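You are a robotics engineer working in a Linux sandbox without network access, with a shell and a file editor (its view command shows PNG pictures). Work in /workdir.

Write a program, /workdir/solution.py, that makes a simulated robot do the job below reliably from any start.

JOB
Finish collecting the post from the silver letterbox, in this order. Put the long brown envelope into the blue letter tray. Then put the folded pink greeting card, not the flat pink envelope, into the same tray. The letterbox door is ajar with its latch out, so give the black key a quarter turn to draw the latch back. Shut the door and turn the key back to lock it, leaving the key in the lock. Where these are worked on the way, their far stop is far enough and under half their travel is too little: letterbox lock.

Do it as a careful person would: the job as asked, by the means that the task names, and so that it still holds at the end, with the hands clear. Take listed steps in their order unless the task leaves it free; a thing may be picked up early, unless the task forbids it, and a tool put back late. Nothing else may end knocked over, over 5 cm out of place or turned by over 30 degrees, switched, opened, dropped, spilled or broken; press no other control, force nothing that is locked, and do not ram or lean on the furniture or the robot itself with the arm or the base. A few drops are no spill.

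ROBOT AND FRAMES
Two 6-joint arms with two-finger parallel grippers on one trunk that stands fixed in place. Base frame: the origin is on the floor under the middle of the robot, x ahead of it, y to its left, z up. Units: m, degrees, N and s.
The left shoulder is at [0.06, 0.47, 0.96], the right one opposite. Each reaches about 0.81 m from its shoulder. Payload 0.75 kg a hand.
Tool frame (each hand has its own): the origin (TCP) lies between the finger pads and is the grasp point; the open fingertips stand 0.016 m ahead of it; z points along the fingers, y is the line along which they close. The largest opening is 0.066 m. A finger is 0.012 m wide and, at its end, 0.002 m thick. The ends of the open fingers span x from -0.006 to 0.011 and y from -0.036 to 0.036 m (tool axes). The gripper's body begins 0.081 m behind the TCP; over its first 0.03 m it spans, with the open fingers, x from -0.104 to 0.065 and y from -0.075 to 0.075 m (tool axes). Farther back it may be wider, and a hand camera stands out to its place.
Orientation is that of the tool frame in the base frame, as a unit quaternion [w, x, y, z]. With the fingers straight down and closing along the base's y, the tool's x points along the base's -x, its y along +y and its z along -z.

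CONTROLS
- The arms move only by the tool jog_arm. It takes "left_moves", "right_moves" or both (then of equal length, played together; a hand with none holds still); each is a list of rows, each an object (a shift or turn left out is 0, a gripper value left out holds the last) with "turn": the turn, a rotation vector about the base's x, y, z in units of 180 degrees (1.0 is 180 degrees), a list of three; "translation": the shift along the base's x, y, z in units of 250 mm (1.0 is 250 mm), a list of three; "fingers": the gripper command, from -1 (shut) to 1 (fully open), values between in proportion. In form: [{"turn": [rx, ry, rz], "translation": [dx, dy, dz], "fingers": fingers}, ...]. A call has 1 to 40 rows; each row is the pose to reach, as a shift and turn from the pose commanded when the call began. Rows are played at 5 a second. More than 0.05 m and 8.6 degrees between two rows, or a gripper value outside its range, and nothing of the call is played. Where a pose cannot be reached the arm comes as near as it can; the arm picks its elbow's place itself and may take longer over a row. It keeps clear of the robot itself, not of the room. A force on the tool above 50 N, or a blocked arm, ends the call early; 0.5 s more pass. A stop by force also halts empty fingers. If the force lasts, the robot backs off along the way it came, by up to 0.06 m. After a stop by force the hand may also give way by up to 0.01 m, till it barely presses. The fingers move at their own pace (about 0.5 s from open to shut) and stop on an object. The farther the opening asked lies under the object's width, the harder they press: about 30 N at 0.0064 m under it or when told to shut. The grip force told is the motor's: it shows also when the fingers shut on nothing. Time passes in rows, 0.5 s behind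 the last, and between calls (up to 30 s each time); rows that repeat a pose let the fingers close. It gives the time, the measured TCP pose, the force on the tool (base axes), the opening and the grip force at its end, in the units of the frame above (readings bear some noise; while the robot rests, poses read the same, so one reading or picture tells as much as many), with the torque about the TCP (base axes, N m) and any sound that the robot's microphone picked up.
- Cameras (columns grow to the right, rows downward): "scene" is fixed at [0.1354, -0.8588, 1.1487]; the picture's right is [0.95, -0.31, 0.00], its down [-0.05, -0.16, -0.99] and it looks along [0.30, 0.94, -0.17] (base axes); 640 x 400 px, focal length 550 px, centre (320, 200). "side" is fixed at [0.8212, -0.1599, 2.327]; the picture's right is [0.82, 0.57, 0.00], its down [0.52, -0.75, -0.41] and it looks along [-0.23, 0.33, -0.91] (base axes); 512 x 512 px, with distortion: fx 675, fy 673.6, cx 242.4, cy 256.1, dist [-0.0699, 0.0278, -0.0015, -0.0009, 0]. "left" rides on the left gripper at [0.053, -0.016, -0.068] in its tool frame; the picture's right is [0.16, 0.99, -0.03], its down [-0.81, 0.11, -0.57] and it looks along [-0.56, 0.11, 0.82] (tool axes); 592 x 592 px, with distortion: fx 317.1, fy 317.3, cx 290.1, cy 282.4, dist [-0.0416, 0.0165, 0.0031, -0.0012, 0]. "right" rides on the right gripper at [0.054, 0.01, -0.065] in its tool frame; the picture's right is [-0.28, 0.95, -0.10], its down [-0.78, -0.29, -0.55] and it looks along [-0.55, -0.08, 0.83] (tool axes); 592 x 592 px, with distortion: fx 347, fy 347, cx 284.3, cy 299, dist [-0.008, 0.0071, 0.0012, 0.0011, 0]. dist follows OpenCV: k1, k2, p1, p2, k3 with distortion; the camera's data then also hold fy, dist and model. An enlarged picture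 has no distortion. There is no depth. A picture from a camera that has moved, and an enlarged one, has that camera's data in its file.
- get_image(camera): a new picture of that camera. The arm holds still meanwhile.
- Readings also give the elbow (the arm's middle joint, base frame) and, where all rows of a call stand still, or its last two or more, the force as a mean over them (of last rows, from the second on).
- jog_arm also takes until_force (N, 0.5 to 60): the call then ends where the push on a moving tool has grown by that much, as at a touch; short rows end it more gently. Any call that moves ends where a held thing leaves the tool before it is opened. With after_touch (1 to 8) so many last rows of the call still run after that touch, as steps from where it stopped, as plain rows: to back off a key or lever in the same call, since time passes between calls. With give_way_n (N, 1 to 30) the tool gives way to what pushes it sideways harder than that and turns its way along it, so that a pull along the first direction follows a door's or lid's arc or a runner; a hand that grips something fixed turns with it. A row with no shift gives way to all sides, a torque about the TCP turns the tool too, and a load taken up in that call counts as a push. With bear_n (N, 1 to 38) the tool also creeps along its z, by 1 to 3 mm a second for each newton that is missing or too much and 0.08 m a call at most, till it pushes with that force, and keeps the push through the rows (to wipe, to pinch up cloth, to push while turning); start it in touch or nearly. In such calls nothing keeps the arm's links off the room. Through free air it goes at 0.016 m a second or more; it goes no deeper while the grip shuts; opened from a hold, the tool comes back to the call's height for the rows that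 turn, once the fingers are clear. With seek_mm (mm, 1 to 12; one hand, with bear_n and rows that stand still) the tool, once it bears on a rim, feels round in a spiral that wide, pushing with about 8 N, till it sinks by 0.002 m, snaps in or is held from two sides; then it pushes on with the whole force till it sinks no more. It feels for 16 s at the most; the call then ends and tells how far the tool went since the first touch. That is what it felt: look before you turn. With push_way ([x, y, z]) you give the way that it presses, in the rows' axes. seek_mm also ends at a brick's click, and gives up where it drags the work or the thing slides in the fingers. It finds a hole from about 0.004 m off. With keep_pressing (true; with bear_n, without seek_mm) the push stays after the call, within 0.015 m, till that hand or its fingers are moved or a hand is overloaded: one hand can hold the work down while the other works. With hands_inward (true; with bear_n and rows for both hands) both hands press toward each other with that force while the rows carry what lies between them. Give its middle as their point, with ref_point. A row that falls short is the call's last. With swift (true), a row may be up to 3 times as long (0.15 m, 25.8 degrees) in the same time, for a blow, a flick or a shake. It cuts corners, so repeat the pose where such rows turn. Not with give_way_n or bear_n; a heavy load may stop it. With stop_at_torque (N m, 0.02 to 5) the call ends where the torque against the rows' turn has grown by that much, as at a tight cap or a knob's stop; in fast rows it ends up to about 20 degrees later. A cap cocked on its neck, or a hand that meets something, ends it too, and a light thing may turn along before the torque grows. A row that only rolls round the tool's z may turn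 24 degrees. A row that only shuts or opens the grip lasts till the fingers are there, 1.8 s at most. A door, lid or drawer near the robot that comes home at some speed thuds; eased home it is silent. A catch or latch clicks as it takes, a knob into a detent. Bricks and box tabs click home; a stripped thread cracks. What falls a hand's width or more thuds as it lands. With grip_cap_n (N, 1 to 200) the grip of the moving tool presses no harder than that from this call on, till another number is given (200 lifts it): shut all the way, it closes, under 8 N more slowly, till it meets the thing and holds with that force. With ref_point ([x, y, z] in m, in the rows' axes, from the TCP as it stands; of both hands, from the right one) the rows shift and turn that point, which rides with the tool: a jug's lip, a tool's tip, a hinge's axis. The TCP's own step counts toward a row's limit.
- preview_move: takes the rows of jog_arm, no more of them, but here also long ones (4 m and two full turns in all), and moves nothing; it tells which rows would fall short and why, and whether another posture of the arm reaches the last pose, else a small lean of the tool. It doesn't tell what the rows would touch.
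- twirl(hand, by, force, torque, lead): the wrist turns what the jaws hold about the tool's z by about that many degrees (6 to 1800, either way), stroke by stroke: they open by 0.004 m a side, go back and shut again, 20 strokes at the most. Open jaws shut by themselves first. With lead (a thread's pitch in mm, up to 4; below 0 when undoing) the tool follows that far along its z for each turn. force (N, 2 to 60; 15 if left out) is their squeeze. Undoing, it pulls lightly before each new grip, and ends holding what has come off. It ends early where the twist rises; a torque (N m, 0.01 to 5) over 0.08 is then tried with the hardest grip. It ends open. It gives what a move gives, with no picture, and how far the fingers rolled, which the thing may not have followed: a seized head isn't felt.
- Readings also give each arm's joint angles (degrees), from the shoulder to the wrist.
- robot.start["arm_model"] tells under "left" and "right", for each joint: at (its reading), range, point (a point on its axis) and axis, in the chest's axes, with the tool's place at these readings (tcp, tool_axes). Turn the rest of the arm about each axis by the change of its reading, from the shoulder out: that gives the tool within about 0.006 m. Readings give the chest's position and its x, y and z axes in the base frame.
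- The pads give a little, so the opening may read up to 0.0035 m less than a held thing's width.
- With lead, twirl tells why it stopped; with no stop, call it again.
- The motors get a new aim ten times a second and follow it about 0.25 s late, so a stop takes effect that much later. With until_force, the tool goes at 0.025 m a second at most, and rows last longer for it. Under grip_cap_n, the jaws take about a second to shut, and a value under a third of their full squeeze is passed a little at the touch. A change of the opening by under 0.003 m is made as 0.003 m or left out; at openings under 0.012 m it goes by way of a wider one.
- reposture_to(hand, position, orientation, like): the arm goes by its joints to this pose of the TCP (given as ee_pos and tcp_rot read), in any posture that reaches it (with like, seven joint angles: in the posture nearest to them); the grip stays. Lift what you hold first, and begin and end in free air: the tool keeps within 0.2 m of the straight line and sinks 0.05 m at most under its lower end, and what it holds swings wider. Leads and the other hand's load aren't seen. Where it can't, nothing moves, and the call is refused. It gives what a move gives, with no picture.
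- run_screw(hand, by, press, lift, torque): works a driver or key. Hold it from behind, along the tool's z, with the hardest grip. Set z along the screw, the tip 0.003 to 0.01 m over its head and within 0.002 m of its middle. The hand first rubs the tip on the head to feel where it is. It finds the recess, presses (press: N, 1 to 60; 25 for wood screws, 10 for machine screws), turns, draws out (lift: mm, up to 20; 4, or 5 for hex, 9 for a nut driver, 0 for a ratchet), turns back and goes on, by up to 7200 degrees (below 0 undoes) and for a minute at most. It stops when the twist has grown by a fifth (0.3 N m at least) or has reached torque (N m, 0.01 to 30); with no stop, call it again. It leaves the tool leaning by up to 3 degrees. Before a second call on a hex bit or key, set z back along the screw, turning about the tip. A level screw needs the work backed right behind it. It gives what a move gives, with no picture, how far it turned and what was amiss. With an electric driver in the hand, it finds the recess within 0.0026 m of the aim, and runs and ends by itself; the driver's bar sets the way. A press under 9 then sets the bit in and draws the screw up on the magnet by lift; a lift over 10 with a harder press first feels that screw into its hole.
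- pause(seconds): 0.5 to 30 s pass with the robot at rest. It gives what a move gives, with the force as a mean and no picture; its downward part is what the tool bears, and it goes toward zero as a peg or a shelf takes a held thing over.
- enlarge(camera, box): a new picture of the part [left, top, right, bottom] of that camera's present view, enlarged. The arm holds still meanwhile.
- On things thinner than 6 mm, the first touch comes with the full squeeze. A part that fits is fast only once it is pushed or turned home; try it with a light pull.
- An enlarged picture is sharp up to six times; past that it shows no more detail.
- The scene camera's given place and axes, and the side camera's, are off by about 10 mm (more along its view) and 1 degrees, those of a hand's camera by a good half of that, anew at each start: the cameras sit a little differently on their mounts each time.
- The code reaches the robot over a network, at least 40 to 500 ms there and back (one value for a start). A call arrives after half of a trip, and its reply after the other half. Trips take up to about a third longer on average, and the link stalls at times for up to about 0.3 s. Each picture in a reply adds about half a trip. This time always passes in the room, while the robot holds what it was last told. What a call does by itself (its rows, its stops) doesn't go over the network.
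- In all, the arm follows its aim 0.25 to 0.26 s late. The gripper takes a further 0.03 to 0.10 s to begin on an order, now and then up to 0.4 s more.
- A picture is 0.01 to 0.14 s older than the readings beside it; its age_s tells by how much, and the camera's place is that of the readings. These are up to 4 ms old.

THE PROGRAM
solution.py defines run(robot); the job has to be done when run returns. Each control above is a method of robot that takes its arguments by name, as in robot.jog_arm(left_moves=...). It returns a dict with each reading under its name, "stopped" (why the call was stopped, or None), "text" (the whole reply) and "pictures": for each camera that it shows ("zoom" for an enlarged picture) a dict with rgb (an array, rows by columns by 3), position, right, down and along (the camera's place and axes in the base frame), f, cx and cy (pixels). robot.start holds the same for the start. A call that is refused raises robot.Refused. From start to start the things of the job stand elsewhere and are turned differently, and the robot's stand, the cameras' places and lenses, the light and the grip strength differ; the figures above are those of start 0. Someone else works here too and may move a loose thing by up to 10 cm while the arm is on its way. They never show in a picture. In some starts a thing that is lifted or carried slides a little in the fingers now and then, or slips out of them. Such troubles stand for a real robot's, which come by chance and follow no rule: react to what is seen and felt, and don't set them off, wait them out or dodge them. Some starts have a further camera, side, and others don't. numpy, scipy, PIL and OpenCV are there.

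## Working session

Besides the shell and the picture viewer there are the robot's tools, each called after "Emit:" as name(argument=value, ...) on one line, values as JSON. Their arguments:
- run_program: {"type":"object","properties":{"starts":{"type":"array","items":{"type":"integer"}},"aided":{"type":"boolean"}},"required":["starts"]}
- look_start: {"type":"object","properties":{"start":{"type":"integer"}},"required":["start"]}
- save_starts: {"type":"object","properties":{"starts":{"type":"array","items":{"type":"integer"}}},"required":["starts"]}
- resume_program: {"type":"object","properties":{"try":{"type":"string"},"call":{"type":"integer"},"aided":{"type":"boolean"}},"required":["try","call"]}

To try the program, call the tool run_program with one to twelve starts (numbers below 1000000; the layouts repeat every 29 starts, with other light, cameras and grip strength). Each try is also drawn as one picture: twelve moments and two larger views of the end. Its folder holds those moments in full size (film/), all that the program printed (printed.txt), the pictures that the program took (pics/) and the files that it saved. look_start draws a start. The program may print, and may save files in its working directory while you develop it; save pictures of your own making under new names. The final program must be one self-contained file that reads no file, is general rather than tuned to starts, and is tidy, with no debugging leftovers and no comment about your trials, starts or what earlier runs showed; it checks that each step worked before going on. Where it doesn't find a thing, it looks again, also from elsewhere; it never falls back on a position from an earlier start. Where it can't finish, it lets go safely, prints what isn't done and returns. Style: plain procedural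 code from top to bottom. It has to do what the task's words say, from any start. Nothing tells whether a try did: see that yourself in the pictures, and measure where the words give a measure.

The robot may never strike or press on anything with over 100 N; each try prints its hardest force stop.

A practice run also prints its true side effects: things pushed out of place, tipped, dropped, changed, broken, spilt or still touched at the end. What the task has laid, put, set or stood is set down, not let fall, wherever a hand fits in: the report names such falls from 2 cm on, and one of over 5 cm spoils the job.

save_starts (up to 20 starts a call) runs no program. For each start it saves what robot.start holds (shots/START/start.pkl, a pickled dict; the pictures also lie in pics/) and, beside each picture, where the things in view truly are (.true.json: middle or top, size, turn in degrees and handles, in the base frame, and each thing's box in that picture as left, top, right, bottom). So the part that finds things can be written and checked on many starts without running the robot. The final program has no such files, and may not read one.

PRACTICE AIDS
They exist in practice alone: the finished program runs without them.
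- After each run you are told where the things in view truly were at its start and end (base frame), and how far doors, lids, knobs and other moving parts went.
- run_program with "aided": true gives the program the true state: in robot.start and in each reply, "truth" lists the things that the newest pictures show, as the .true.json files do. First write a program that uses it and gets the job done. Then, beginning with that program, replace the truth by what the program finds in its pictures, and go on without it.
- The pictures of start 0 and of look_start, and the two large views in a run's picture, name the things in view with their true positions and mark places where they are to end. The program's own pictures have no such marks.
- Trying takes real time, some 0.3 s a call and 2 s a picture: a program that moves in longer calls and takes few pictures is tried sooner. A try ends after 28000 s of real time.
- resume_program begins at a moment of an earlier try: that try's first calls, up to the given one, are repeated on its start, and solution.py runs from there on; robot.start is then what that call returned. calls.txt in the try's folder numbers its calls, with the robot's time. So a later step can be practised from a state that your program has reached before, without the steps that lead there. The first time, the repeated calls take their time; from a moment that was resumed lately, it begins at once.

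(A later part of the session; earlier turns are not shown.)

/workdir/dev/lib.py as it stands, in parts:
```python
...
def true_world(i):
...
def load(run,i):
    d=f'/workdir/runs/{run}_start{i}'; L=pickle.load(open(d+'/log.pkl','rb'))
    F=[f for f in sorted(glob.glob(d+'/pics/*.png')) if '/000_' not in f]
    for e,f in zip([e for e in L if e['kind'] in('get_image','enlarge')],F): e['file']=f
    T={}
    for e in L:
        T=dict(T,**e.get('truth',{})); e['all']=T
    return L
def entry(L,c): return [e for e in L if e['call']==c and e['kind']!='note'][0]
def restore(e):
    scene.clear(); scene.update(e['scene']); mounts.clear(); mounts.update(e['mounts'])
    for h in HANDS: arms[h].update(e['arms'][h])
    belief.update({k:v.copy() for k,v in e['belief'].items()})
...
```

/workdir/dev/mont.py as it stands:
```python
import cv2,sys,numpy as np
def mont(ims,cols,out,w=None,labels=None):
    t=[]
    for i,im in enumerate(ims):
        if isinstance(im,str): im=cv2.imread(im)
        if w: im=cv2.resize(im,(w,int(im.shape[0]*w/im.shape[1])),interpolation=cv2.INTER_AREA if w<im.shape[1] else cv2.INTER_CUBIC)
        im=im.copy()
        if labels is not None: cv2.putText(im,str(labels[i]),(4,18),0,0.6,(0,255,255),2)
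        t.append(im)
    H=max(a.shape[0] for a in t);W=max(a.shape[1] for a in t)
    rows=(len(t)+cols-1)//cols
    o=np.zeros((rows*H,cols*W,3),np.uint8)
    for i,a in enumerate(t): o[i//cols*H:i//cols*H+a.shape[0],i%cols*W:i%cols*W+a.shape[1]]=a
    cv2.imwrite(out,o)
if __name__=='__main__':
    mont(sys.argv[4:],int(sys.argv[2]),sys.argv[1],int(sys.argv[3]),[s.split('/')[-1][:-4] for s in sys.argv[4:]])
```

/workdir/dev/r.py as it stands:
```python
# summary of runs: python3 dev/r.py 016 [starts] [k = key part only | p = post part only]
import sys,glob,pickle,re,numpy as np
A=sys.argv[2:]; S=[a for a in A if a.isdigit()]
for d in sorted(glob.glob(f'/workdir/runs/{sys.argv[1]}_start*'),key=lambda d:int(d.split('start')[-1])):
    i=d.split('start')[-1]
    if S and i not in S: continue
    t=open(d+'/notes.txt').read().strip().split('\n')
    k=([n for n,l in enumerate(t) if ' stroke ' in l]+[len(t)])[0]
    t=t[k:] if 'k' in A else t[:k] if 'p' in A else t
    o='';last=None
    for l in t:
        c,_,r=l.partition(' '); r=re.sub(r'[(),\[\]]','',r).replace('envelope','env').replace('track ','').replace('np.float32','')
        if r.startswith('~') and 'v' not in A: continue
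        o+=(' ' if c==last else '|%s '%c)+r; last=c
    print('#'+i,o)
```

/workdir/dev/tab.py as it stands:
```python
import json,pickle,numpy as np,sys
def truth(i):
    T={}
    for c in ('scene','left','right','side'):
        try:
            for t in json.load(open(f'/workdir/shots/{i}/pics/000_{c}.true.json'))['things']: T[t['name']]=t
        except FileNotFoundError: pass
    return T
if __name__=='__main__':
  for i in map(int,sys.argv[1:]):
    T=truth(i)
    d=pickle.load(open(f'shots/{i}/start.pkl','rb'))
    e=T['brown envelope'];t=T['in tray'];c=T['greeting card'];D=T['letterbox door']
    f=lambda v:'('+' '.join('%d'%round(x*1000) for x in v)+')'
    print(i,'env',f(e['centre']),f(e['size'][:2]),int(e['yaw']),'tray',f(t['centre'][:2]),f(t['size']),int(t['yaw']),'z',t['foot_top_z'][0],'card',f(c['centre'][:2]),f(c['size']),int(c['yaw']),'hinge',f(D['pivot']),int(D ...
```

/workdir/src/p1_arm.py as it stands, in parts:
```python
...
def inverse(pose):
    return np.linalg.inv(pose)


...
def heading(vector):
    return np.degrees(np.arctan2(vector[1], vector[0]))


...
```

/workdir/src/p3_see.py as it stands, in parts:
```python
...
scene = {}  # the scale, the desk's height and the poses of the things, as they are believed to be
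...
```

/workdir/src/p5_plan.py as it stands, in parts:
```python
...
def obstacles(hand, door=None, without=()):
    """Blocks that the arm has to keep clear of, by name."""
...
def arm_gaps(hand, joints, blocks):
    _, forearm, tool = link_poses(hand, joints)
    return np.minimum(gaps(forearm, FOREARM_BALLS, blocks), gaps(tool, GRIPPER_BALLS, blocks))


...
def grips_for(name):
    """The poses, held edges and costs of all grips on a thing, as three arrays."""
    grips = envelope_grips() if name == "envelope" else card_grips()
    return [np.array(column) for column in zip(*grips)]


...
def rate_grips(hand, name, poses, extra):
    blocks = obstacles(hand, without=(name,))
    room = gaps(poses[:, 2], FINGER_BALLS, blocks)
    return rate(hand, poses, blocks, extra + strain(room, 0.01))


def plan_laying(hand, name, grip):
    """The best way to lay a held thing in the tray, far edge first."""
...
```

Emit:
run_program(starts=[0,1,2,7,17,75], aided=true)

```text
start 0: the program ran to its end; ended at 298 s after 124 calls; force stops 0; side effects: brown envelope was let fall 3 cm into its place; picture: runs/023_start0/film.png
truly, at the start (base frame, m): brown envelope middle [0.563, 0.387, 0.968], turned -44.0 degrees; in tray middle [0.408, 0.649, 0.718], turned 127.0 degrees; greeting card middle [0.487, 0.051, 0.758], turned 110.0 degrees; letterbox lock middle [0.546, 0.252, 0.824], turned to 0.0 degrees (shut 0.0, open 90.0); letterbox door middle [0.517, 0.31, 0.819], turned to 25.0 degrees (shut 0.0, open 112.0); black key middle [0.529, 0.254, 0.824], turned 21.0 degrees
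truly, at the end (base frame, m): brown envelope middle [0.444, 0.679, 0.691], turned 34.0 degrees; in tray middle [0.408, 0.649, 0.718], turned 127.0 degrees; greeting card middle [0.418, 0.667, 0.718], turned -42.0 degrees; letterbox lock middle [0.597, 0.291, 0.823], turned to 4.8 degrees (shut 0.0, open 90.0); letterbox door middle [0.545, 0.329, 0.819], turned to 0.2 degrees (shut 0.0, open 112.0)
truly, parts that move: letterbox lock turns from 0 (shut) to 90 (open) degrees: 0 at the start, 0 to 83.4 on the way, 4.8 at the end; letterbox door turns from 0 (shut) to 112 (open) degrees: 25 at the start, -0 to 25 on the way, 0.2 at the end

start 1: the program ran to its end; ended at 293 s after 129 calls; force stops 0; side effects: none; picture: runs/023_start1/film.png
truly, at the start (base frame, m): brown envelope middle [0.663, -0.139, 1.042], turned -96.0 degrees; in tray middle [0.472, 0.233, 0.773], turned 60.0 degrees; greeting card middle [0.385, -0.301, 0.817], turned -12.0 degrees; letterbox lock middle [0.538, -0.216, 0.887], turned to 0.0 degrees (shut 0.0, open 90.0); letterbox door middle [0.567, -0.153, 0.882], turned to 25.0 degrees (shut 0.0, open 112.0); black key middle [0.528, -0.2, 0.887], turned -31.0 degrees; letterbox middle [0.649, -0.169, 0.891], turned -96.0 degrees
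truly, at the end (base frame, m): brown envelope middle [0.537, 0.252, 0.744], turned -27.0 degrees; in tray middle [0.472, 0.233, 0.773], turned 60.0 degrees; greeting card middle [0.538, 0.234, 0.774], turned 126.0 degrees; letterbox lock middle [0.607, -0.238, 0.887], turned to 1.2 degrees (shut 0.0, open 90.0); letterbox door middle [0.603, -0.169, 0.882], turned to 0.1 degrees (shut 0.0, open 112.0)
truly, parts that move: letterbox lock turns from 0 (shut) to 90 (open) degrees: 0 at the start, 0 to 88.2 on the way, 1.2 at the end; letterbox door turns from 0 (shut) to 112 (open) degrees: 25 at the start, -0 to 25 on the way, 0.1 at the end

start 2: the program ran to its end; ended at 155 s after 80 calls; force stops 0; side effects: none; picture: runs/023_start2/film.png
truly, at the start (base frame, m): brown envelope middle [0.435, 0.487, 0.975], turned -48.0 degrees; in tray middle [0.148, 0.662, 0.725], turned 143.0 degrees; greeting card middle [0.309, 0.054, 0.765], turned -91.0 degrees; letterbox lock middle [0.408, 0.354, 0.831], turned to 0.0 degrees (shut 0.0, open 90.0); letterbox door middle [0.383, 0.413, 0.826], turned to 25.0 degrees (shut 0.0, open 112.0); letterbox middle [0.446, 0.459, 0.834], turned -48.0 degrees; black key middle [0.391, 0.357, 0.831], turned 17.0 degrees
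truly, at the end (base frame, m): brown envelope middle [0.433, 0.487, 0.975], turned -45.0 degrees; in tray middle [0.148, 0.662, 0.725], turned 143.0 degrees; greeting card middle [0.309, 0.054, 0.765], turned -91.0 degrees; letterbox lock middle [0.465, 0.39, 0.831], turned to 0.0 degrees (shut 0.0, open 90.0); letterbox door middle [0.415, 0.431, 0.826], turned to 0.1 degrees (shut 0.0, open 112.0); letterbox middle [0.445, 0.462, 0.834], turned -45.0 degrees; black key middle [0.449, 0.385, 0.831], turned 43.0 degrees
truly, parts that move: letterbox lock turns from 0 (shut) to 90 (open) degrees: 0 at the start, 0 to 90 on the way, 0 at the end; letterbox door turns from 0 (shut) to 112 (open) degrees: 25 at the start, -0 to 25 on the way, 0.1 at the end
Not done envelope

start 7: the program ran to its end; ended at 237 s after 111 calls; force stops 0; side effects: none; picture: runs/023_start7/film.png
truly, at the start (base frame, m): brown envelope middle [0.617, 0.094, 0.929], turned -85.0 degrees; in tray middle [0.424, 0.383, 0.69], turned -68.0 degrees; greeting card middle [0.399, -0.038, 0.728], turned -110.0 degrees; letterbox lock middle [0.521, 0.008, 0.792], turned to 0.0 degrees (shut 0.0, open 90.0); letterbox door middle [0.536, 0.068, 0.787], turned to 25.0 degrees (shut 0.0, open 112.0); black key middle [0.51, 0.019, 0.791], turned -20.0 degrees; letterbox middle [0.611, 0.068, 0.795], turned -85.0 degrees
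truly, at the end (base frame, m): brown envelope middle [0.451, 0.395, 0.664], turned 24.0 degrees; in tray middle [0.424, 0.383, 0.69], turned -68.0 degrees; greeting card middle [0.499, 0.386, 0.691], turned 87.0 degrees; letterbox lock middle [0.585, 0.002, 0.792], turned to 0.5 degrees (shut 0.0, open 90.0); letterbox door middle [0.573, 0.063, 0.787], turned to 0.2 degrees (shut 0.0, open 112.0)
truly, parts that move: letterbox lock turns from 0 (shut) to 90 (open) degrees: 0 at the start, 0 to 90 on the way, 0.5 at the end; letterbox door turns from 0 (shut) to 112 (open) degrees: 25 at the start, -0 to 25 on the way, 0.2 at the end

start 17: the program ran to its end; ended at 601 s after 287 calls; force stops 0; side effects: none; picture: runs/023_start17/film.png
truly, at the start (base frame, m): brown envelope middle [0.65, 0.167, 1.058], turned -85.0 degrees; in tray middle [0.621, 0.439, 0.784], turned -103.0 degrees; greeting card middle [0.349, -0.098, 0.828], turned -117.0 degrees; letterbox lock middle [0.541, 0.066, 0.9], turned to 0.0 degrees (shut 0.0, open 90.0); letterbox door middle [0.558, 0.135, 0.895], turned to 25.0 degrees (shut 0.0, open 112.0); black key middle [0.528, 0.079, 0.9], turned -20.0 degrees
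truly, at the end (base frame, m): brown envelope middle [0.678, 0.448, 0.755], turned -11.0 degrees; in tray middle [0.624, 0.446, 0.784], turned -101.0 degrees; greeting card middle [0.621, 0.41, 0.785], turned 39.0 degrees; letterbox lock middle [0.656, 0.061, 0.9], turned to 0.0 degrees (shut 0.0, open 90.0); letterbox door middle [0.648, 0.131, 0.895], turned to 0.2 degrees (shut 0.0, open 112.0)
truly, parts that move: letterbox lock turns from 0 (shut) to 90 (open) degrees: 0 at the start, 0 to 88.8 on the way, 0 at the end; letterbox door turns from 0 (shut) to 112 (open) degrees: 25 at the start, -0 to 25 on the way, 0.2 at the end

start 75: the program ran to its end; ended at 266 s after 116 calls; force stops 0; side effects: none; picture: runs/023_start75/film.png
truly, at the start (base frame, m): brown envelope middle [0.65, 0.167, 1.058], turned -85.0 degrees; in tray middle [0.621, 0.439, 0.784], turned -103.0 degrees; greeting card middle [0.349, -0.098, 0.829], turned -117.0 degrees; letterbox lock middle [0.541, 0.066, 0.9], turned to 0.0 degrees (shut 0.0, open 90.0); letterbox door middle [0.558, 0.135, 0.895], turned to 25.0 degrees (shut 0.0, open 112.0); black key middle [0.528, 0.079, 0.9], turned -20.0 degrees
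truly, at the end (base frame, m): brown envelope middle [0.655, 0.435, 0.755], turned -10.0 degrees; in tray middle [0.621, 0.439, 0.784], turned -103.0 degrees; greeting card middle [0.602, 0.41, 0.785], turned 21.0 degrees; letterbox lock middle [0.612, 0.063, 0.9], turned to 0.0 degrees (shut 0.0, open 90.0); letterbox door middle [0.599, 0.133, 0.895], turned to 0.2 degrees (shut 0.0, open 112.0)
truly, parts that move: letterbox lock turns from 0 (shut) to 90 (open) degrees: 0 at the start, 0 to 90 on the way, 0 at the end; letterbox door turns from 0 (shut) to 112 (open) degrees: 25 at the start, -0 to 25 on the way, 0.2 at the end
```

```bash
cd /workdir && python3 dev/r.py 023 0 1 7 75 k; python3 dev/r.py 023 2
```

```text
#0 |56 stroke left 0 0 0 0 144 0.0 ajar 25.0|58 door 0.91 0 -1 -5 0 0 0 chi1 BOX 25.5 3.4 L0.0 D25.0 stroke left 0 0 0 0 144 0.0 ajar 25.5|61 door 0.91 1 2 -3 0 0 0 chi1 KEY -3 0 17 L0.0 D25.0|65 held 0.0044|67 t21 w4.8 L0.0 D12.7|68 t45 w5.1 L19.4 D12.6 T1|69 t69 w5.1 L43.3 D13.3|70 t93 w5.4 L66.3 D12.0|71 t102 w5.4 L75.3 D11.9|72 t107 w6.1 L75.5 D11.9|73 t112 w6.8 L76.4 D11.9|74 t117 w7.1 L77.2 D12.2 T1|75 t122 w7.8 L77.5 D12.0 T1|81 door 0.86 -8 -1 1 0 1 -2 chi0 KEY 75 0 16 L77.6 D14.9 stroke left 0 0 0 0 144 0.0 ajar 12.6|83 door 0.95 3 2 0 0 0 0 chi0 BOX 15.0 3.8 L77.6 D14.9 stroke left 0 0 0 0 144 0.0 ajar 15.0|86 door 0.8 -3 -2 0 0 -1 1 chi0 KEY 75 0 16 L77.6 D14.9|90 held 0.0044|92 t98 w4.8 L77.6 D13.0|93 t103 w4.8 L78.4 D12.9|94 t108 w4.8 L83.0 D12.5|100 door 0.91 1 1 0 0 0 0 chi0 KEY 81 0 15 L83.4 D12.3 stroke left -6 -6 6 0 -34 0.6 ajar 12.9|102 door 0.95 3 1 1 0 0 0 chi0 BOX 12.5 4.3 L83.4 D12.3 stroke left -6 -6 6 0 -34 0.5 ajar 12.5|105 door 0.88 -3 -1 0 0 0 0 chi0 KEY 81 0 16 L83.4 D12.3|108 held 0.0044|109 heard: thud|110 t57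 w5.1 L82.7 D0.0|111 t33 w5.1 L59.1 D-0.0|112 t9 w5.4 L36.3 D0.0|113 t-12 w5.4 L15.1 D0.2 T1|114 t-17 w5.4 L10.0 D-0.0 T1|115 t-22 w5.4 L5.2 D0.0 T1|121 door 0.95 0 0 -2 0 0 0 chi0 KEY 3 0 17 L4.8 D0.2 stroke left -6 -6 6 -6 144 0.7 ajar -0.2|123 door 0.96 -1 -4 0 0 0 -1 chi0 BOX 0.5 26.1 L4.8 D0.2
#1 |76 stroke right 6 6 0 0 144 0.1 ajar 25.0|80 door 0.96 2 5 -3 1 0 0 chi2 BOX 26.0 3.7 L0.0 D25.0 stroke right 6 6 0 0 144 0.1 ajar 26.0|83 door 0.87 -3 2 -3 1 0 1 chi1 KEY 3 0 17 L0.0 D25.0|87 held 0.0047|89 t27 w5.9 L0.1 D11.8|90 t51 w6.5 L21.8 D11.5|91 t75 w6.2 L46.5 D11.5|92 t99 w6.5 L69.4 D11.0|93 t108 w6.8 L78.2 D10.4|94 t113 w6.8 L82.9 D10.3|95 t118 w6.8 L87.4 D9.8|101 door 0.94 2 2 -1 0 0 1 chi0 KEY 93 0 16 L88.2 D10.1 stroke right 0 0 0 0 -54 0.2 ajar 12.7|103 door 0.96 2 -3 -3 0 0 -1 chi0 BOX 10.0 5.3 L88.2 D10.1 stroke right 0 0 0 0 -54 0.2 ajar 10.0|106 door 0.93 -3 3 1 0 0 0 chi0 KEY 90 0 16 L88.2 D10.1|110 held 0.0047|111 heard: thud|112 t66 w5.0 L88.2 D0.1|113 t42 w6.2 L72.4 D0.0|114 t18 w6.5 L48.9 D-0.0|115 t-6 w6.8 L26.7 D0.2|116 t-20 w7.1 L15.3 D0.2 T1|117 t-25 w7.1 L11.7 D0.2 T2|118 t-30 w7.4 L5.8 D0.2 T1|119 t-35 w7.4 L1.7 D0.2 T2|125 door 0.92 2 -6 -2 0 0 4 chi0 KEY 0 0 16 L1.2 D0.1 stroke right 0 0 0 0 144 0.0 ajar -0.1|128 door 0.96 3 -8 0 0 0 -1 chi0 BOX 0.0 21.4 L1.2 D0.1
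#7 |56 stroke left -6 -6 6 -6 144 0.9 ajar 25.0|59 door 0.95 0 1 -2 0 0 0 chi0 BOX 25.5 4.8 L0.0 D25.0 stroke left -6 -6 6 -6 144 1.0 ajar 25.5|62 door 0.96 0 1 -2 0 0 0 chi0 KEY -3 0 16 L0.0 D25.0|67 held 0.0043|69 t21 w4.3 L9.2 D13.1|70 t45 w3.9 L31.0 D12.6|71 t69 w4.3 L57.1 D13.0|72 t93 w4.3 L85.3 D12.9|73 t98 w4.3 L90.0 D13.3|74 t103 w4.3 L90.0 D13.2|75 t108 w4.3 L90.0 D13.3|81 door 0.95 2 0 1 0 0 -1 chi0 KEY 90 0 16 L90.0 D12.9 stroke left -20 -20 6 -6 -9 3.2 ajar 12.7|83 door 0.95 1 3 -1 0 0 -1 chi0 BOX 13.0 6.5 L90.0 D12.9 stroke left -20 -20 6 -6 -9 3.2 ajar 13.0|86 door 0.95 0 -2 1 0 0 1 chi0 KEY 90 0 15 L90.0 D12.9|96 held 0.0043|97 heard: thud|98 t66 w3.9 L78.3 D0.0|99 t42 w3.9 L54.7 D-0.0|100 t18 w4.3 L29.4 D-0.0|101 t-6 w4.3 L3.3 D-0.0|102 t-9 w4.3 L0.4 D-0.0|108 door 0.96 -3 -1 -1 0 0 -2 chi0 KEY 3 0 16 L0.4 D0.2 stroke left -20 -20 6 -6 99 3.2 ajar -0.1|110 door 0.95 1 0 -1 0 0 0 chi0 BOX 1.0 15.6 L0.5 D0.2
#75 |58 stroke left 0 0 0 0 144 0.0 ajar 25.0|60 door 0.95 1 -1 -3 0 0 0 chi1 BOX 25.0 4.9 L0.0 D25.0 stroke left 0 0 0 0 144 0.0 ajar 25.0|63 door 0.94 1 3 -1 0 0 1 chi0 KEY 0 0 18 L0.0 D25.0|72 held 0.0047|74 t24 w4.9 L5.8 D12.6|75 t48 w4.9 L30.0 D12.2|76 t72 w4.9 L53.7 D12.2|77 t96 w4.9 L78.1 D12.0|78 t101 w4.9 L82.9 D11.7|79 t106 w4.9 L88.0 D11.2|80 t111 w5.2 L90.0 D10.8|86 door 0.92 1 1 0 0 0 0 chi0 KEY 90 0 16 L90.0 D10.8 stroke left 0 0 0 0 -54 0.0 ajar 12.9|88 door 0.92 -1 1 -1 0 0 0 chi0 BOX 10.5 6.5 L90.0 D10.8 stroke left 0 0 0 0 -54 0.0 ajar 10.5|91 door 0.93 0 -1 1 0 0 0 chi0 KEY 90 0 15 L90.0 D10.8|99 held 0.0047|100 heard: thud|101 t66 w4.9 L84.3 D-0.0|102 t42 w4.9 L59.9 D0.0|103 t18 w4.9 L36.1 D0.1|104 t-6 w4.9 L12.0 D0.0|105 t-11 w4.9 L6.8 D0.1 T1|106 t-16 w4.9 L2.0 D0.0|107 t-21 w5.2 L-0.0 D-0.0|113 door 0.95 4 2 -1 0 0 0 chi0 KEY -3 0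 16 L0.0 D0.2 stroke left 0 0 0 0 144 0.0 ajar -0.1|115 door 0.95 -1 0 0 0 0 -1 chi0 BOX 0.5 36.4 L0.0 D0.2
#2 |5 mount 1.0|10 mount 1.0|14 chi2 chi3 chi2 chi1 chi0 chi3 chi2 chi1 chi1 chi3 chi1 chi3 chi1 chi1 survey 1.006 0.695 pick env left 14 105.5|17 chi1 chi1 pick env left 14 104.9|19 chi1 chi1 pick env left 14 104.7|23 chi0 chi2 chi0 pick env left 14 104.6|25 chi1 chi1 stroke left 0 10 0 6 144 103.2 ajar 25.0|27 door 0.93 2 5 -4 1 0 0 chi1 BOX 25.0 4.5 L0.0 D25.0 stroke left 0 10 0 6 144 104.4 ajar 25.0 push left 0.4 17|31 stroke left 6 6 6 0 144 3.5 ajar 13.0|33 door 0.94 0 0 -4 0 0 1 chi1 BOX 12.5 6.0 L0.0 D12.5 stroke left 6 6 6 0 144 3.4 ajar 12.5|36 door 0.93 1 1 1 0 0 1 chi0 KEY -3 3 15 L0.0 D12.5|40 held 0.0046|42 t21 w4.6 L7.6 D10.9|43 t45 w4.4 L28.8 D10.8|44 t69 w4.4 L52.3 D11.0|45 t93 w4.4 L77.1 D11.7|46 t98 w4.4 L81.7 D11.4|47 t103 w4.4 L86.8 D11.2|48 t108 w4.4 L90.0 D11.2|54 door 0.91 4 -1 2 -1 2 1 chi1 KEY 87 0 17 L90.0 D10.6 stroke left -20 -20 6 0 -34 1.5 ajar 11.2|55 ASTRAY   -9.  -47.   88. -148.  -62.   26.  -65.  -42.  120. -123.  -81.    9.|58 door 0.95 1 1 -1 0 0 -1 chi0 BOX 10.5 4.9 L90.0 D10.6 stroke left -12 -12 6 6 -34 1.6 ajar 10.5|61 door 0.89 -1 0 0 1 -1 1 chi0 KEY 87 0 15 L90.0 D10.6|64 held 0.0044|65 heard: thud|66 t63 w4.6 L80.1 D-0.0|67 t39 w4.6 L56.5 D-0.0|68 t15 w4.6 L33.0 D-0.0|69 t-8 w4.6 L9.8 D-0.0|70 t-13 w4.6 L4.5 D0.1|71 t-18 w4.6 L-0.0 D0.2|77 door 0.94 -1 0 -2 0 0 1 chi0 KEY -3 0 14 L0.0 D0.1 stroke left 0 0 6 0 144 0.2 ajar -0.2|79 door 0.95 0 -1 -2 0 0 0 chi0 BOX 0.0 9.3 L0.0 D0.1
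```

```bash
cd /workdir && python3 dev/r.py 023 17 k
```

```text
#17 |57 stroke left 0 0 0 0 144 0.0 ajar 25.0|59 door 0.93 3 -2 -3 1 0 1 chi1 BOX 25.5 6.0 L0.0 D25.0 stroke left 0 0 0 0 144 0.0 ajar 25.5|62 door 0.93 -3 1 -1 1 -1 -1 chi0 KEY -3 0 18 L0.0 D25.0|66 held 0.0048|68 t21 w5.4 L0.1 D13.0|69 t45 w10.2 L2.1 D9.3|70 t55 w11.2 L8.8 D6.2|71 t62 w10.9 L16.9 D6.2|72 t69 w10.5 L25.2 D6.2|73 t79 w10.2 L34.8 D6.2|74 t89 w9.9 L38.0 D6.2 T2|75 STOP stopped in row 1 left hand: the held thing left the tool; the commanded pose is now the measured one ASTRAY -53.  48.  89. -53. -61.  32. -53.  47.  88. -49. -61.  41.|79 door 0.78 -7 19 0 -1 1 2 chi0 KEY 45 0 18 L38.0 D8.5 stroke left 0 0 0 0 144 0.0 ajar 12.9|81 door 0.96 0 4 -3 0 0 -1 chi1 BOX 9.0 14.5 L38.0 D8.5 stroke left 0 0 0 0 144 0.0 ajar 9.0|84 door 0.72 -1 -2 -1 2 -2 0 chi2 KEY 39 0 13 L38.0 D8.5|87 held 0.0048|89 t63 w6.1 L38.1 D8.4|90 t87 w10.2 L38.3 D6.2 T1|91 STOP stopped in row 4 left hand: the held thing left the tool; the commanded pose is now the measured one ASTRAY -52.  46.  95. -49. -64.  34. -52.  45.  94. -46. -64.  35.|95 door 0.78 -3 18 0 0 0 0 chi0 KEY 54 0 15 L38.3 D8.1 stroke left 0 0 0 0 144 0.0 ajar 7.7|97 door 0.96 1 1 0 0 0 1 chi0 BOX 8.5 15.2 L38.3 D8.1 stroke left 0 0 0 0 144 0.0 ajar 8.5|100 door 0.67 -2 -1 -1 1 -2 -1 door 0.67 -2 -1 -1 1 -2 -1 door 0.67 -2 -1 -1 1 -2 0 door 0.0 -61 14 0 0 0 -24 stroke left 0 0 0 0 144 0.0 ajar 8.5|102 door 0.93 1 0 -1 0 -1 0 chi0 BOX 9.0 11.8 L38.3 D8.1 stroke left 0 0 0 0 144 0.0 ajar 9.0|105 door 0.68 -1 -1 -1 1 -2 -1 door 0.68 -2 -1 -1 1 -2 -1 door 0.68 -1 -1 -1 1 -1 0 door 0.0 -61 14 0 0 0 -24 stroke left 0 0 0 0 144 0.0 ajar 9.0|107 door 0.93 1 0 -1 0 -1 0 chi0 BOX 9.0 11.8 L38.3 D8.1 stroke left 0 0 0 0 144 0.0 ajar 9.0|110 door 0.68 -2 -1 -1 1 -2 0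 door 0.69 -2 -1 -1 1 -2 0 door 0.68 -2 -1 -1 1 -1 0 door 0.0 -61 14 0 0 0 -24 stroke left 0 0 0 0 144 0.0 ajar 9.0|112 door 0.93 1 1 -1 0 -1 0 chi0 BOX 9.0 11.5 L38.3 D8.1 stroke left 0 0 0 0 144 0.0 ajar 9.0|115 door 0.7 -1 -1 -1 1 -2 0 door 0.7 -1 -1 -1 1 -2 0 chi1 KEY 33 3 16 L38.3 D8.1 stroke left 0 0 0 0 144 0.0 ajar 8.2|117 door 0.96 1 2 0 0 0 0 chi0 BOX 8.5 12.2 L38.3 D8.1 stroke left 0 0 0 0 144 0.0 ajar 8.5|120 door 0.76 3 2 3 -3 2 1 chi4 KEY 48 9 10 L38.3 D8.1|124 held 0.0048|126 t72 w7.1 L38.4 D6.2|127 t96 w11.9 L43.2 D6.2|128 t101 w12.2 L47.7 D6.3|129 t106 w12.2 L51.9 D6.2|130 t111 w12.2 L57.0 D6.0|131 t116 w11.9 L62.6 D5.8|132 t121 w12.2 L67.4 D5.7|133 t126 w11.9 L72.8 D5.7|134 t131 w12.2 L77.7 D5.9|135 t136 w11.9 L83.1 D5.4|136 t141 w11.9 L88.3 D5.5|142 door 0.89 5 0 1 0 1 -1 chi0 KEY 87 0 15 L88.8 D3.9 stroke left 0 0 0 0 -54 0.0 ajar 9.5|144 door 0.96 1 1 0 0 0 1 chi0 BOX 4.5 21.0 L88.8 D3.9 stroke left 0 0 0 0 -54 0.0 ajar 4.5|147 door 0.87 -2 -1 1 0 1 -2 chi0 KEY 87 0 16 L88.8 D3.9|151 held 0.0048|152 heard: thud|153 t63 w6.1 L88.7 D0.0|154 t39 w10.2 L81.9 D1.1|155 t29 w10.5 L72.9 D1.8|156 t20 w10.9 L65.8 D2.5|157 t12 w11.2 L59.8 D1.2|158 t5 w11.2 L53.5 D0.0|159 t-1 w11.9 L50.8 D-0.0|160 t-6 w4.8 L48.3 D-0.0|161 STOP stopped in row 1 left hand: the held thing left the tool; the commanded pose is now the measured one ASTRAY -51.  47.  90. -57. -62. -61. -51.  45.  90. -54. -61. -69.|165 door 0.95 16 -18 -1 0 0 14 chi0 KEY 48 0 13 L48.3 D0.0 stroke left 0 0 0 0 -54 0.1 ajar 0.1|167 door 0.96 2 0 0 0 0 1 chi0 BOX 0.0 28.5 L48.3 D0.0 stroke left 0 0 0 0 -54 0.1 ajar 0.0|170 door 0.84 -2 0 -1 1 -2 -1 chi1 KEY 45 0 16 L48.3 D0.0|173 held 0.0048|175 t21 w6.1 L48.2 D0.0|176 t-3 w8.5 L47.7 D5.0|177 STOP stopped in row 1 left hand: the held thing left the tool;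 the commanded pose is now the measured one ASTRAY -54.  60.  63. -76. -71. -38. -54.  58.  62. -71. -70. -58.|181 door 0.94 2 16 0 0 0 -8 chi0 KEY 42 0 21 L47.7 D2.6 stroke left 0 0 0 0 -54 0.0 ajar -0.4|183 door 0.96 2 0 2 0 0 1 chi0 BOX 3.0 26.8 L47.7 D2.6 stroke left 0 0 0 0 -54 0.0 ajar 3.0|186 door 0.76 -4 -2 -1 2 -2 -1 chi2 KEY 42 0 14 L47.7 D2.6|190 held 0.0048|191 heard: thud|192 t18 w6.5 L47.3 D0.2|193 t-6 w12.2 L46.8 D4.8|194 STOP stopped in row 2 left hand: the held thing left the tool; the commanded pose is now the measured one ASTRAY -51.  55.  74. -67. -67. -54. -52.  54.  74. -64. -67. -57.|198 door 0.33 10 93 -63 -8 13 2 door 0.5 -1 -9 3 3 7 -11 door 0.33 68 155 -80 -6 0 5 door 0.22 110 131 -77 -2 -2 27 stroke left 0 0 0 0 -54 0.0 ajar 0.0|200 door 0.96 7 18 0 0 0 -22 chi0 BOX 4.5 13.0 L47.0 D4.0 stroke left 0 0 0 0 -54 0.0 ajar 4.5|203 door 0.77 -1 -1 -1 1 -1 0 chi0 KEY 42 0 16 L47.0 D4.0|206 held 0.0048|207 heard: thud|208 t18 w6.5 L46.9 D0.0|209 t-6 w8.8 L45.9 D0.7 T1|210 STOP stopped in row 3 left hand: the held thing left the tool; the commanded pose is now the measured one ASTRAY -43.  48.  89. -41. -56. -74. -44.  47.  88. -38. -56. -87.|214 door 0.92 0 12 0 0 0 -7 chi0 KEY 45 0 23 L45.9 D0.2 stroke left 0 0 0 0 -54 0.0 ajar 0.4|216 door 0.96 0 0 -1 0 0 1 chi0 BOX 1.5 12.3 L45.9 D0.2 stroke left 0 0 0 0 -54 0.0 ajar 1.5|219 door 0.79 0 0 0 1 -1 0 chi0 KEY 42 0 18 L45.9 D0.2|223 held 0.0048|225 t18 w6.5 L45.9 D0.1|226 t-6 w9.5 L35.7 D0.2|227 t-19 w9.5 L22.2 D0.1|228 t-32 w10.9 L15.6 D0.2|229 STOP stopped in row 4 left hand: the held thing left the tool; the commanded pose is now the measured one ASTRAY  -40.   47.   91.  -34.  -54. -106.  -40.   46.   90.  -30.  -53. -109.|233 door 0.94 2 -25 0 0 0 2 chi0 KEY 18 0 21 L15.5 D0.2 stroke left 0 0 0 0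 -54 0.0 ajar -0.4|236 door 0.97 -1 -2 -2 0 0 0 chi0 BOX 1.5 16.4 L15.5 D0.2 stroke left 0 0 0 0 -54 0.0 ajar 1.5|239 door 0.83 0 1 1 0 0 -1 chi0 KEY 15 0 18 L15.5 D0.2|244 held 0.0048|246 t-8 w5.4 L15.5 D0.0|247 t-13 w6.5 L15.5 D0.1|248 t-18 w7.8 L15.4 D0.2|249 t-25 w9.2 L14.9 D0.2 T1|250 t-32 w10.5 L14.6 D0.2 T1|251 t-37 w10.5 L10.9 D0.2 T1|252 t-42 w10.5 L10.6 D0.2 T1|253 STOP stopped in row 2 left hand: the held thing left the tool; the commanded pose is now the measured one ASTRAY -44.  51.  81. 133.  53.  78. -44.  50.  80. 137.  54.  73.|257 door 0.96 1 -22 -1 0 0 4 chi0 KEY 12 0 21 L10.6 D0.1 stroke left 0 0 0 0 -54 0.0 ajar -0.0|259 door 0.96 1 -1 1 0 0 0 chi0 BOX 1.5 16.8 L10.6 D0.1 stroke left 0 0 0 0 -54 0.0 ajar 1.5|262 door 0.86 -1 1 0 0 0 0 chi0 KEY 9 0 18 L10.6 D0.1|267 held 0.0048|269 t-8 w5.1 L10.6 D-0.0|270 t-13 w5.8 L10.5 D-0.0|271 t-18 w6.8 L10.5 D0.1|272 t-23 w7.8 L10.4 D0.2|273 t-28 w8.8 L10.4 D0.2|274 t-33 w9.9 L9.3 D0.2|275 t-38 w10.9 L8.3 D0.2 T1|276 t-43 w10.9 L4.7 D0.2 T1|277 t-48 w10.9 L-0.0 D0.2 T1|283 door 0.95 2 -8 0 0 0 1 chi0 KEY -3 3 17 L0.0 D0.2 stroke left 0 0 0 0 144 0.1 ajar 0.1|286 door 0.96 0 -1 2 0 0 0 chi0 BOX 1.0 21.5 L0.0 D0.2
```

```bash
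cd /workdir
cat dev/lib.py; cat dev/a17.py
```

```text
import glob,pickle,sys,time
sys.path.insert(0,'/workdir/dev')
from mont import mont
from tab import truth
for _f in sorted(glob.glob('/workdir/src/p*.py')): exec(compile(open(_f).read(),_f,'exec'))
np.set_printoptions(precision=1,suppress=True,linewidth=200)
def start(i): return pickle.load(open(f'/workdir/shots/{i}/start.pkl','rb'))
def true_door(T):
    s=T['in tray']['size'][1]/0.3305; D=T['letterbox door']
    yaw=heading(np.array(D['pivot'])-D['handles'][0])-heading(DOOR_HINGE-KEY_BOW)
    return shift(*D['handles'][0])@turn(Z,yaw)@shift(*(-KEY_BOW*s))
def six(a,b):
    d=inverse(a)@b; return np.r_[d[:3,3]*1000,Rotation.from_matrix(d[:3,:3]).as_rotvec(degrees=True)]
def true_world(i):
    T=truth(i%29); s=T['in tray']['size'][1]/0.3305; W={}
    door=true_door(T); byaw=heading(door[:3,0])+25
    e=T['brown envelope']; W['envelope']=shift(*e['centre'])@turn(Z,byaw+wrap(e['yaw']+90-byaw,180))
    desk=T['in tray']['centre'][2]-T['in tray']['size'][2]/2
    t=T['in tray']; W['tray']=shift(*t['centre'][:2],desk)@turn(Z,t['yaw']-90)
    c=T['greeting card']; W['card']=shift(*c['centre'][:2],desk)@turn(Z,c['yaw'])@shift(-0.0036*s,-0.0139*s)@turn(Z,15.5)
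    W['door']=door
    return W,s,desk
def survey_views(i,run='014'):
    S=pickle.load(open(f'/workdir/runs/{run}_start{i}/survey.pkl','rb')); V=[]
    for h in HANDS: mounts[h]=np.eye(4)
    take_readings(S['start'])
    for h in HANDS: V.append(make_view(S['start']['pictures'][h],h))
    for c,p,a in S['views']:
        for h in HANDS: arms[h].update(a[h])
        V.append(make_view(p,c))
    return V
def draw(im,v,pose,parts,col):
    for c in cv2.findContours(silhouette(v,pose,parts).astype(np.uint8),cv2.RETR_LIST,1)[0]: cv2.polylines(im,[c],True,col)
def bgr(v): return np.ascontiguousarray(v['rgb'][...,::-1])
def set_true(i):
    W,s,desk=true_world(i); scene.update(W,scale=s,desk=desk)
    scene['box']=W['door']@shift(*DOOR_HINGE*s)@turn(Z,25)@shift(*-BOX_HINGE*s); return s
def note(*a): print(*a)
def load(run,i):
    d=f'/workdir/runs/{run}_start{i}'; L=pickle.load(open(d+'/log.pkl','rb'))
    F=[f for f in sorted(glob.glob(d+'/pics/*.png')) if '/000_' not in f]
    for e,f in zip([e for e in L if e['kind'] in('get_image','enlarge')],F): e['file']=f
    T={}
    for e in L:
        T=dict(T,**e.get('truth',{})); e['all']=T
    return L
def entry(L,c): return [e for e in L if e['call']==c and e['kind']!='note'][0]
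def restore(e):
    scene.clear(); scene.update(e['scene']); mounts.clear(); mounts.update(e['mounts'])
    for h in HANDS: arms[h].update(e['arms'][h])
    belief.update({k:v.copy() for k,v in e['belief'].items()})
def view_of(e):
    restore(e); (c,p),=e['pictures'].items()
    return make_view(dict(p,rgb=cv2.imread(e['file'])[...,::-1]),e['args']['camera'])
from lib import *
for i in range(29):
    s=set_true(i); out=[]
    for n in ('envelope','card'):
        t0=time.time()
        p=plan_picking(n); l=plan_laying(p['hand'],n,p['grip']); o='%5.1f lay %5.1f %s%2d'%(p['cost'],l['cost'],p['hand'][0],p['grip']); t1=time.time()
        if l['cost']>RELAY_COST:
            r=plan_relay(p['hand'],n,p['grip']); o+=' relay %.1f %s %s'%(r['cost'],(r['place'][:2,3]*1000).round(),((inverse(scene['box'])@r['place'])[:2,3]*1000).round())
        out.append(o+' %.0fs |'%(t1-t0)); scene.pop(n)
    print('%2d'%i,*out)
```

```bash
cd /workdir && cat > dev/a25.py <<'E'
from lib import *
L=load('023',2); e=entry(L,15); restore(e)
name='envelope'; hand='left'
poses,_,extra=grips_for(name)
P=scene[name]@poses
costs,joints=rate_grips(hand,name,P,extra)
np.set_printoptions(precision=0)
for g in np.argsort(costs)[:8]:
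    l=plan_laying(hand,name,g)
    print(g,round(costs[g],1),round(l['cost'],1)); print(l['joints'], (arm_gaps(hand,l['joints'],obstacles(hand,without=('envelope',)))*1000), (inverse(scene['tray'])@l['poses'][2])[:3,3]*1000)
print(scene['tray'][:3,3]*1000,heading(scene['tray'][:,0]),scene['scale'],true_world(2)[1])
E
python3 dev/a25.py; python3 dev/a17.py
```

```text
19 0.4 108.2
[[ -8. -36. 157.  48.  85. -23.]
 [ -8.   2. 166.  62.  56. -64.]
 [-27.  38. 160.  65.  46. -99.]] [  7.  -7. -45.] [-76. -60.  65.]
18 0.4 111.6
[[  -8.  -37.  157. -132.  -86.  -23.]
 [  -8.    1.  167. -118.  -56.  -64.]
 [ -28.   38.  161. -116.  -45. -100.]] [  5. -42. -43.] [-79. -56.  65.]
17 0.5 106.4
[[ 133.  -31.  153.  -46.   84. -143.]
 [ 133.    2.  162.  -59.   57. -108.]
 [ 148.   34.  154.  -61.   49.  -81.]] [  6. -29. -43.] [-85.  46.  65.]
16 0.5 106.3
[[132. -30. 152. -47.  83.  37.]
 [132.   2. 161. -59.  57.  72.]
 [147.  34. 154. -61.  50.  98.]] [ 28.   2. -50.] [-82.  50.  65.]
14 0.6 104.9
[[133. -27. 151. -46.  85.  29.]
 [133.   5. 160. -56.  59.  61.]
 [148.  35. 154. -57.  50.  89.]] [ 29.  -2. -45.] [-89.  38.  65.]
15 0.6 105.0
[[ 133.  -28.  152.  -46.   86. -151.]
 [ 133.    4.  161.  -56.   59. -118.]
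 [ 149.   35.  154.  -56.   50.  -91.]] [ 18. -25. -43.] [-91.  34.  65.]
20 0.7 117.9
[[ -12.  -38.  160. -125.  -81.  -11.]
 [ -12.    7.  169. -105.  -57.  -62.]
 [   8.   11.  163. -112.  -38.  -26.]] [ -6. -18. -36.] [-45. -51.  87.]
21 1.2 104.6
[[-12. -31. 157.  48.  88. -21.]
 [-12.   8. 165.  60.  59. -60.]
 [-31.  43. 159.  59.  46. -92.]] [  1. -15. -52.] [-84. -49.  64.]
[151. 664. 696.] 52.530039424909546 1.0057788127007607 1.0045385779122542
 0   1.6 lay   1.2 l19 0s |   1.0 lay   0.9 l36 0s |
 1   2.5 lay   0.8 l22 0s |   3.1 lay 214.6 r 6 relay 3.1 [324. -68.] [-334.   67.] 1s |
 2 105.6 lay 105.0 l14 relay inf [402. 487.] [-15.  50.] 0s |   1.0 lay   1.0 l31 1s |
 3   0.8 lay   0.4 l18 0s |   0.2 lay   0.1 l30 0s |
 4   0.5 lay   0.3 l19 0s |   3.0 lay 249.4 r31 relay 3.0 [329. -27.] [-314.  -63.] 1s |
 5   0.6 lay   0.3 l18 0s |   3.0 lay 259.2 r31 relay 3.0 [284. -58.] [-372.  -63.] 1s |
 6   3.3 lay   2.6 r26 0s |   0.6 lay   0.6 r 6 0s |
 7   0.4 lay   0.3 l21 0s |   0.8 lay   0.0 l 0 0s |
 8   0.5 lay   0.3 l21 0s |   3.0 lay 262.7 r 6 relay 3.0 [315.  -5.] [-303.    0.] 1s |
 9   0.5 lay   0.3 l21 0s |   3.0 lay 268.5 r 7 relay 3.0 [315.   3.] [-301.    0.] 1s |
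10   6.6 lay   5.8 l20 relay inf [449. 455.] [-15.  50.] 0s |   1.1 lay   1.1 l31 0s |
11   1.4 lay   1.0 l18 0s |   0.5 lay   0.4 l13 1s |
12   0.4 lay   0.3 l21 0s |   3.2 lay 269.9 r31 relay 3.1 [369.   7.] [-241.    0.] 1s |
13   0.5 lay   0.3 l21 0s |   3.0 lay 249.9 r30 relay 3.0 [311.  13.] [-315.    0.] 1s |
14   0.4 lay   0.3 l21 0s |   0.5 lay   0.0 l 0 0s |
15   0.8 lay   0.5 l19 0s |   3.3 lay 269.6 r 6 relay 3.3 [310. -29.] [-302.   -0.] 1s |
16   2.1 lay   1.6 l19 0s |   0.9 lay   0.8 l 6 0s |
17   0.4 lay   0.3 l20 0s |   1.8 lay   0.3 l 5 0s |
18   0.4 lay   0.3 l20 0s |   0.5 lay   0.1 l19 0s |
19   0.5 lay   0.3 l21 0s |   2.0 lay   0.4 l44 0s |
20 107.8 lay 107.2 l14 relay inf [423. 496.] [-15.  50.] 0s |   1.3 lay   1.3 l 6 0s |
21   1.0 lay   0.9 l21 0s |   3.0 lay 267.6 r 7 relay 3.0 [276.  20.] [-356.   60.] 1s |
22   2.5 lay   2.0 r24 0s |   0.1 lay   0.1 r30 0s |
23   0.5 lay   0.4 l20 0s |   0.6 lay   0.0 l42 0s |
24   0.5 lay   0.3 l21 0s |   3.1 lay 264.3 r 6 relay 3.1 [293. -32.] [-363.   61.] 1s |
25   1.0 lay   0.4 l19 0s |   3.0 lay 270.1 r31 relay 3.0 [293. -21.] [-360.  122.] 1s |
26   0.8 lay   0.4 l20 0s |   3.7 lay   3.1 r37 relay 3.2 [270.  45.] [-365.  185.] 0s |
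27   1.9 lay   1.3 l14 0s |   2.1 lay   2.1 l 7 0s |
28  16.6 lay 358.5 r32 relay 11.8 [ 604. -206.] [-30.  50.] 0s |   2.8 lay   0.7 l 5 0s |
```

```bash
cd /workdir && ls shots/2/pics shots/20/pics; ls runs/019_start2/pics | head -50; python3 dev/mont.py tmp/m.png 2 640 shots/2/pics/000_scene.png shots/20/pics/000_scene.png runs/023_start2/pics/00[12]*left.png; ls runs/023_start2/pics | head
```

```text
shots/2/pics:
000_left.json
000_left.png
000_left.true.json
000_right.json
000_right.png
000_right.true.json
000_scene.json
000_scene.png
000_scene.true.json
000_side.json
000_side.png
000_side.true.json

shots/20/pics:
000_left.json
000_left.png
000_left.true.json
000_right.json
000_right.png
000_right.true.json
000_scene.json
000_scene.png
000_scene.true.json
000_side.json
000_side.png
000_side.true.json
000_left.json
000_left.png
000_right.json
000_right.png
000_scene.json
000_scene.png
000_side.json
000_side.png
003_left.json
003_left.png
006_left.json
006_left.png
009_right.json
009_right.png
012_right.json
012_right.png
013_scene.json
013_scene.png
014_side.json
014_side.png
016_left.json
016_left.png
019_left.json
019_left.png
021_left.json
021_left.png
023_left.json
023_left.png
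025_left.json
025_left.png
028_left.json
028_left.png
030_left.json
030_left.png
034_left.json
034_left.png
038_left.json
038_left.png
041_left.json
041_left.png
044_left.json
044_left.png
047_left.json
047_left.png
049_left.json
049_left.png
051_left.json
051_left.png
053_left.json
053_left.png
000_left.json
000_left.png
000_right.json
000_right.png
000_scene.json
000_scene.png
000_side.json
000_side.png
003_left.json
003_left.png[ WARN:0@0.032] global loadsave.cpp:275 findDecoder imread_('runs/023_start2/pics/00[12]*left.png'): can't open/read file: check file path/integrity
Traceback (most recent call last):
  File "/workdir/dev/mont.py", line 16, in <module>
    mont(sys.argv[4:],int(sys.argv[2]),sys.argv[1],int(sys.argv[3]),[s.split('/')[-1][:-4] for s in sys.argv[4:]])
    ~~~~^^^^^^^^^^^^^^^^^^^^^^^^^^^^^^^^^^^^^^^^^^^^^^^^^^^^^^^^^^^^^^^^^^^^^^^^^^^^^^^^^^^^^^^^^^^^^^^^^^^^^^^^^^
  File "/workdir/dev/mont.py", line 6, in mont
    if w: im=cv2.resize(im,(w,int(im.shape[0]*w/im.shape[1])),interpolation=cv2.INTER_AREA if w<im.shape[1] else cv2.INTER_CUBIC)
                                  ^^^^^^^^
AttributeError: 'NoneType' object has no attribute 'shape'
```

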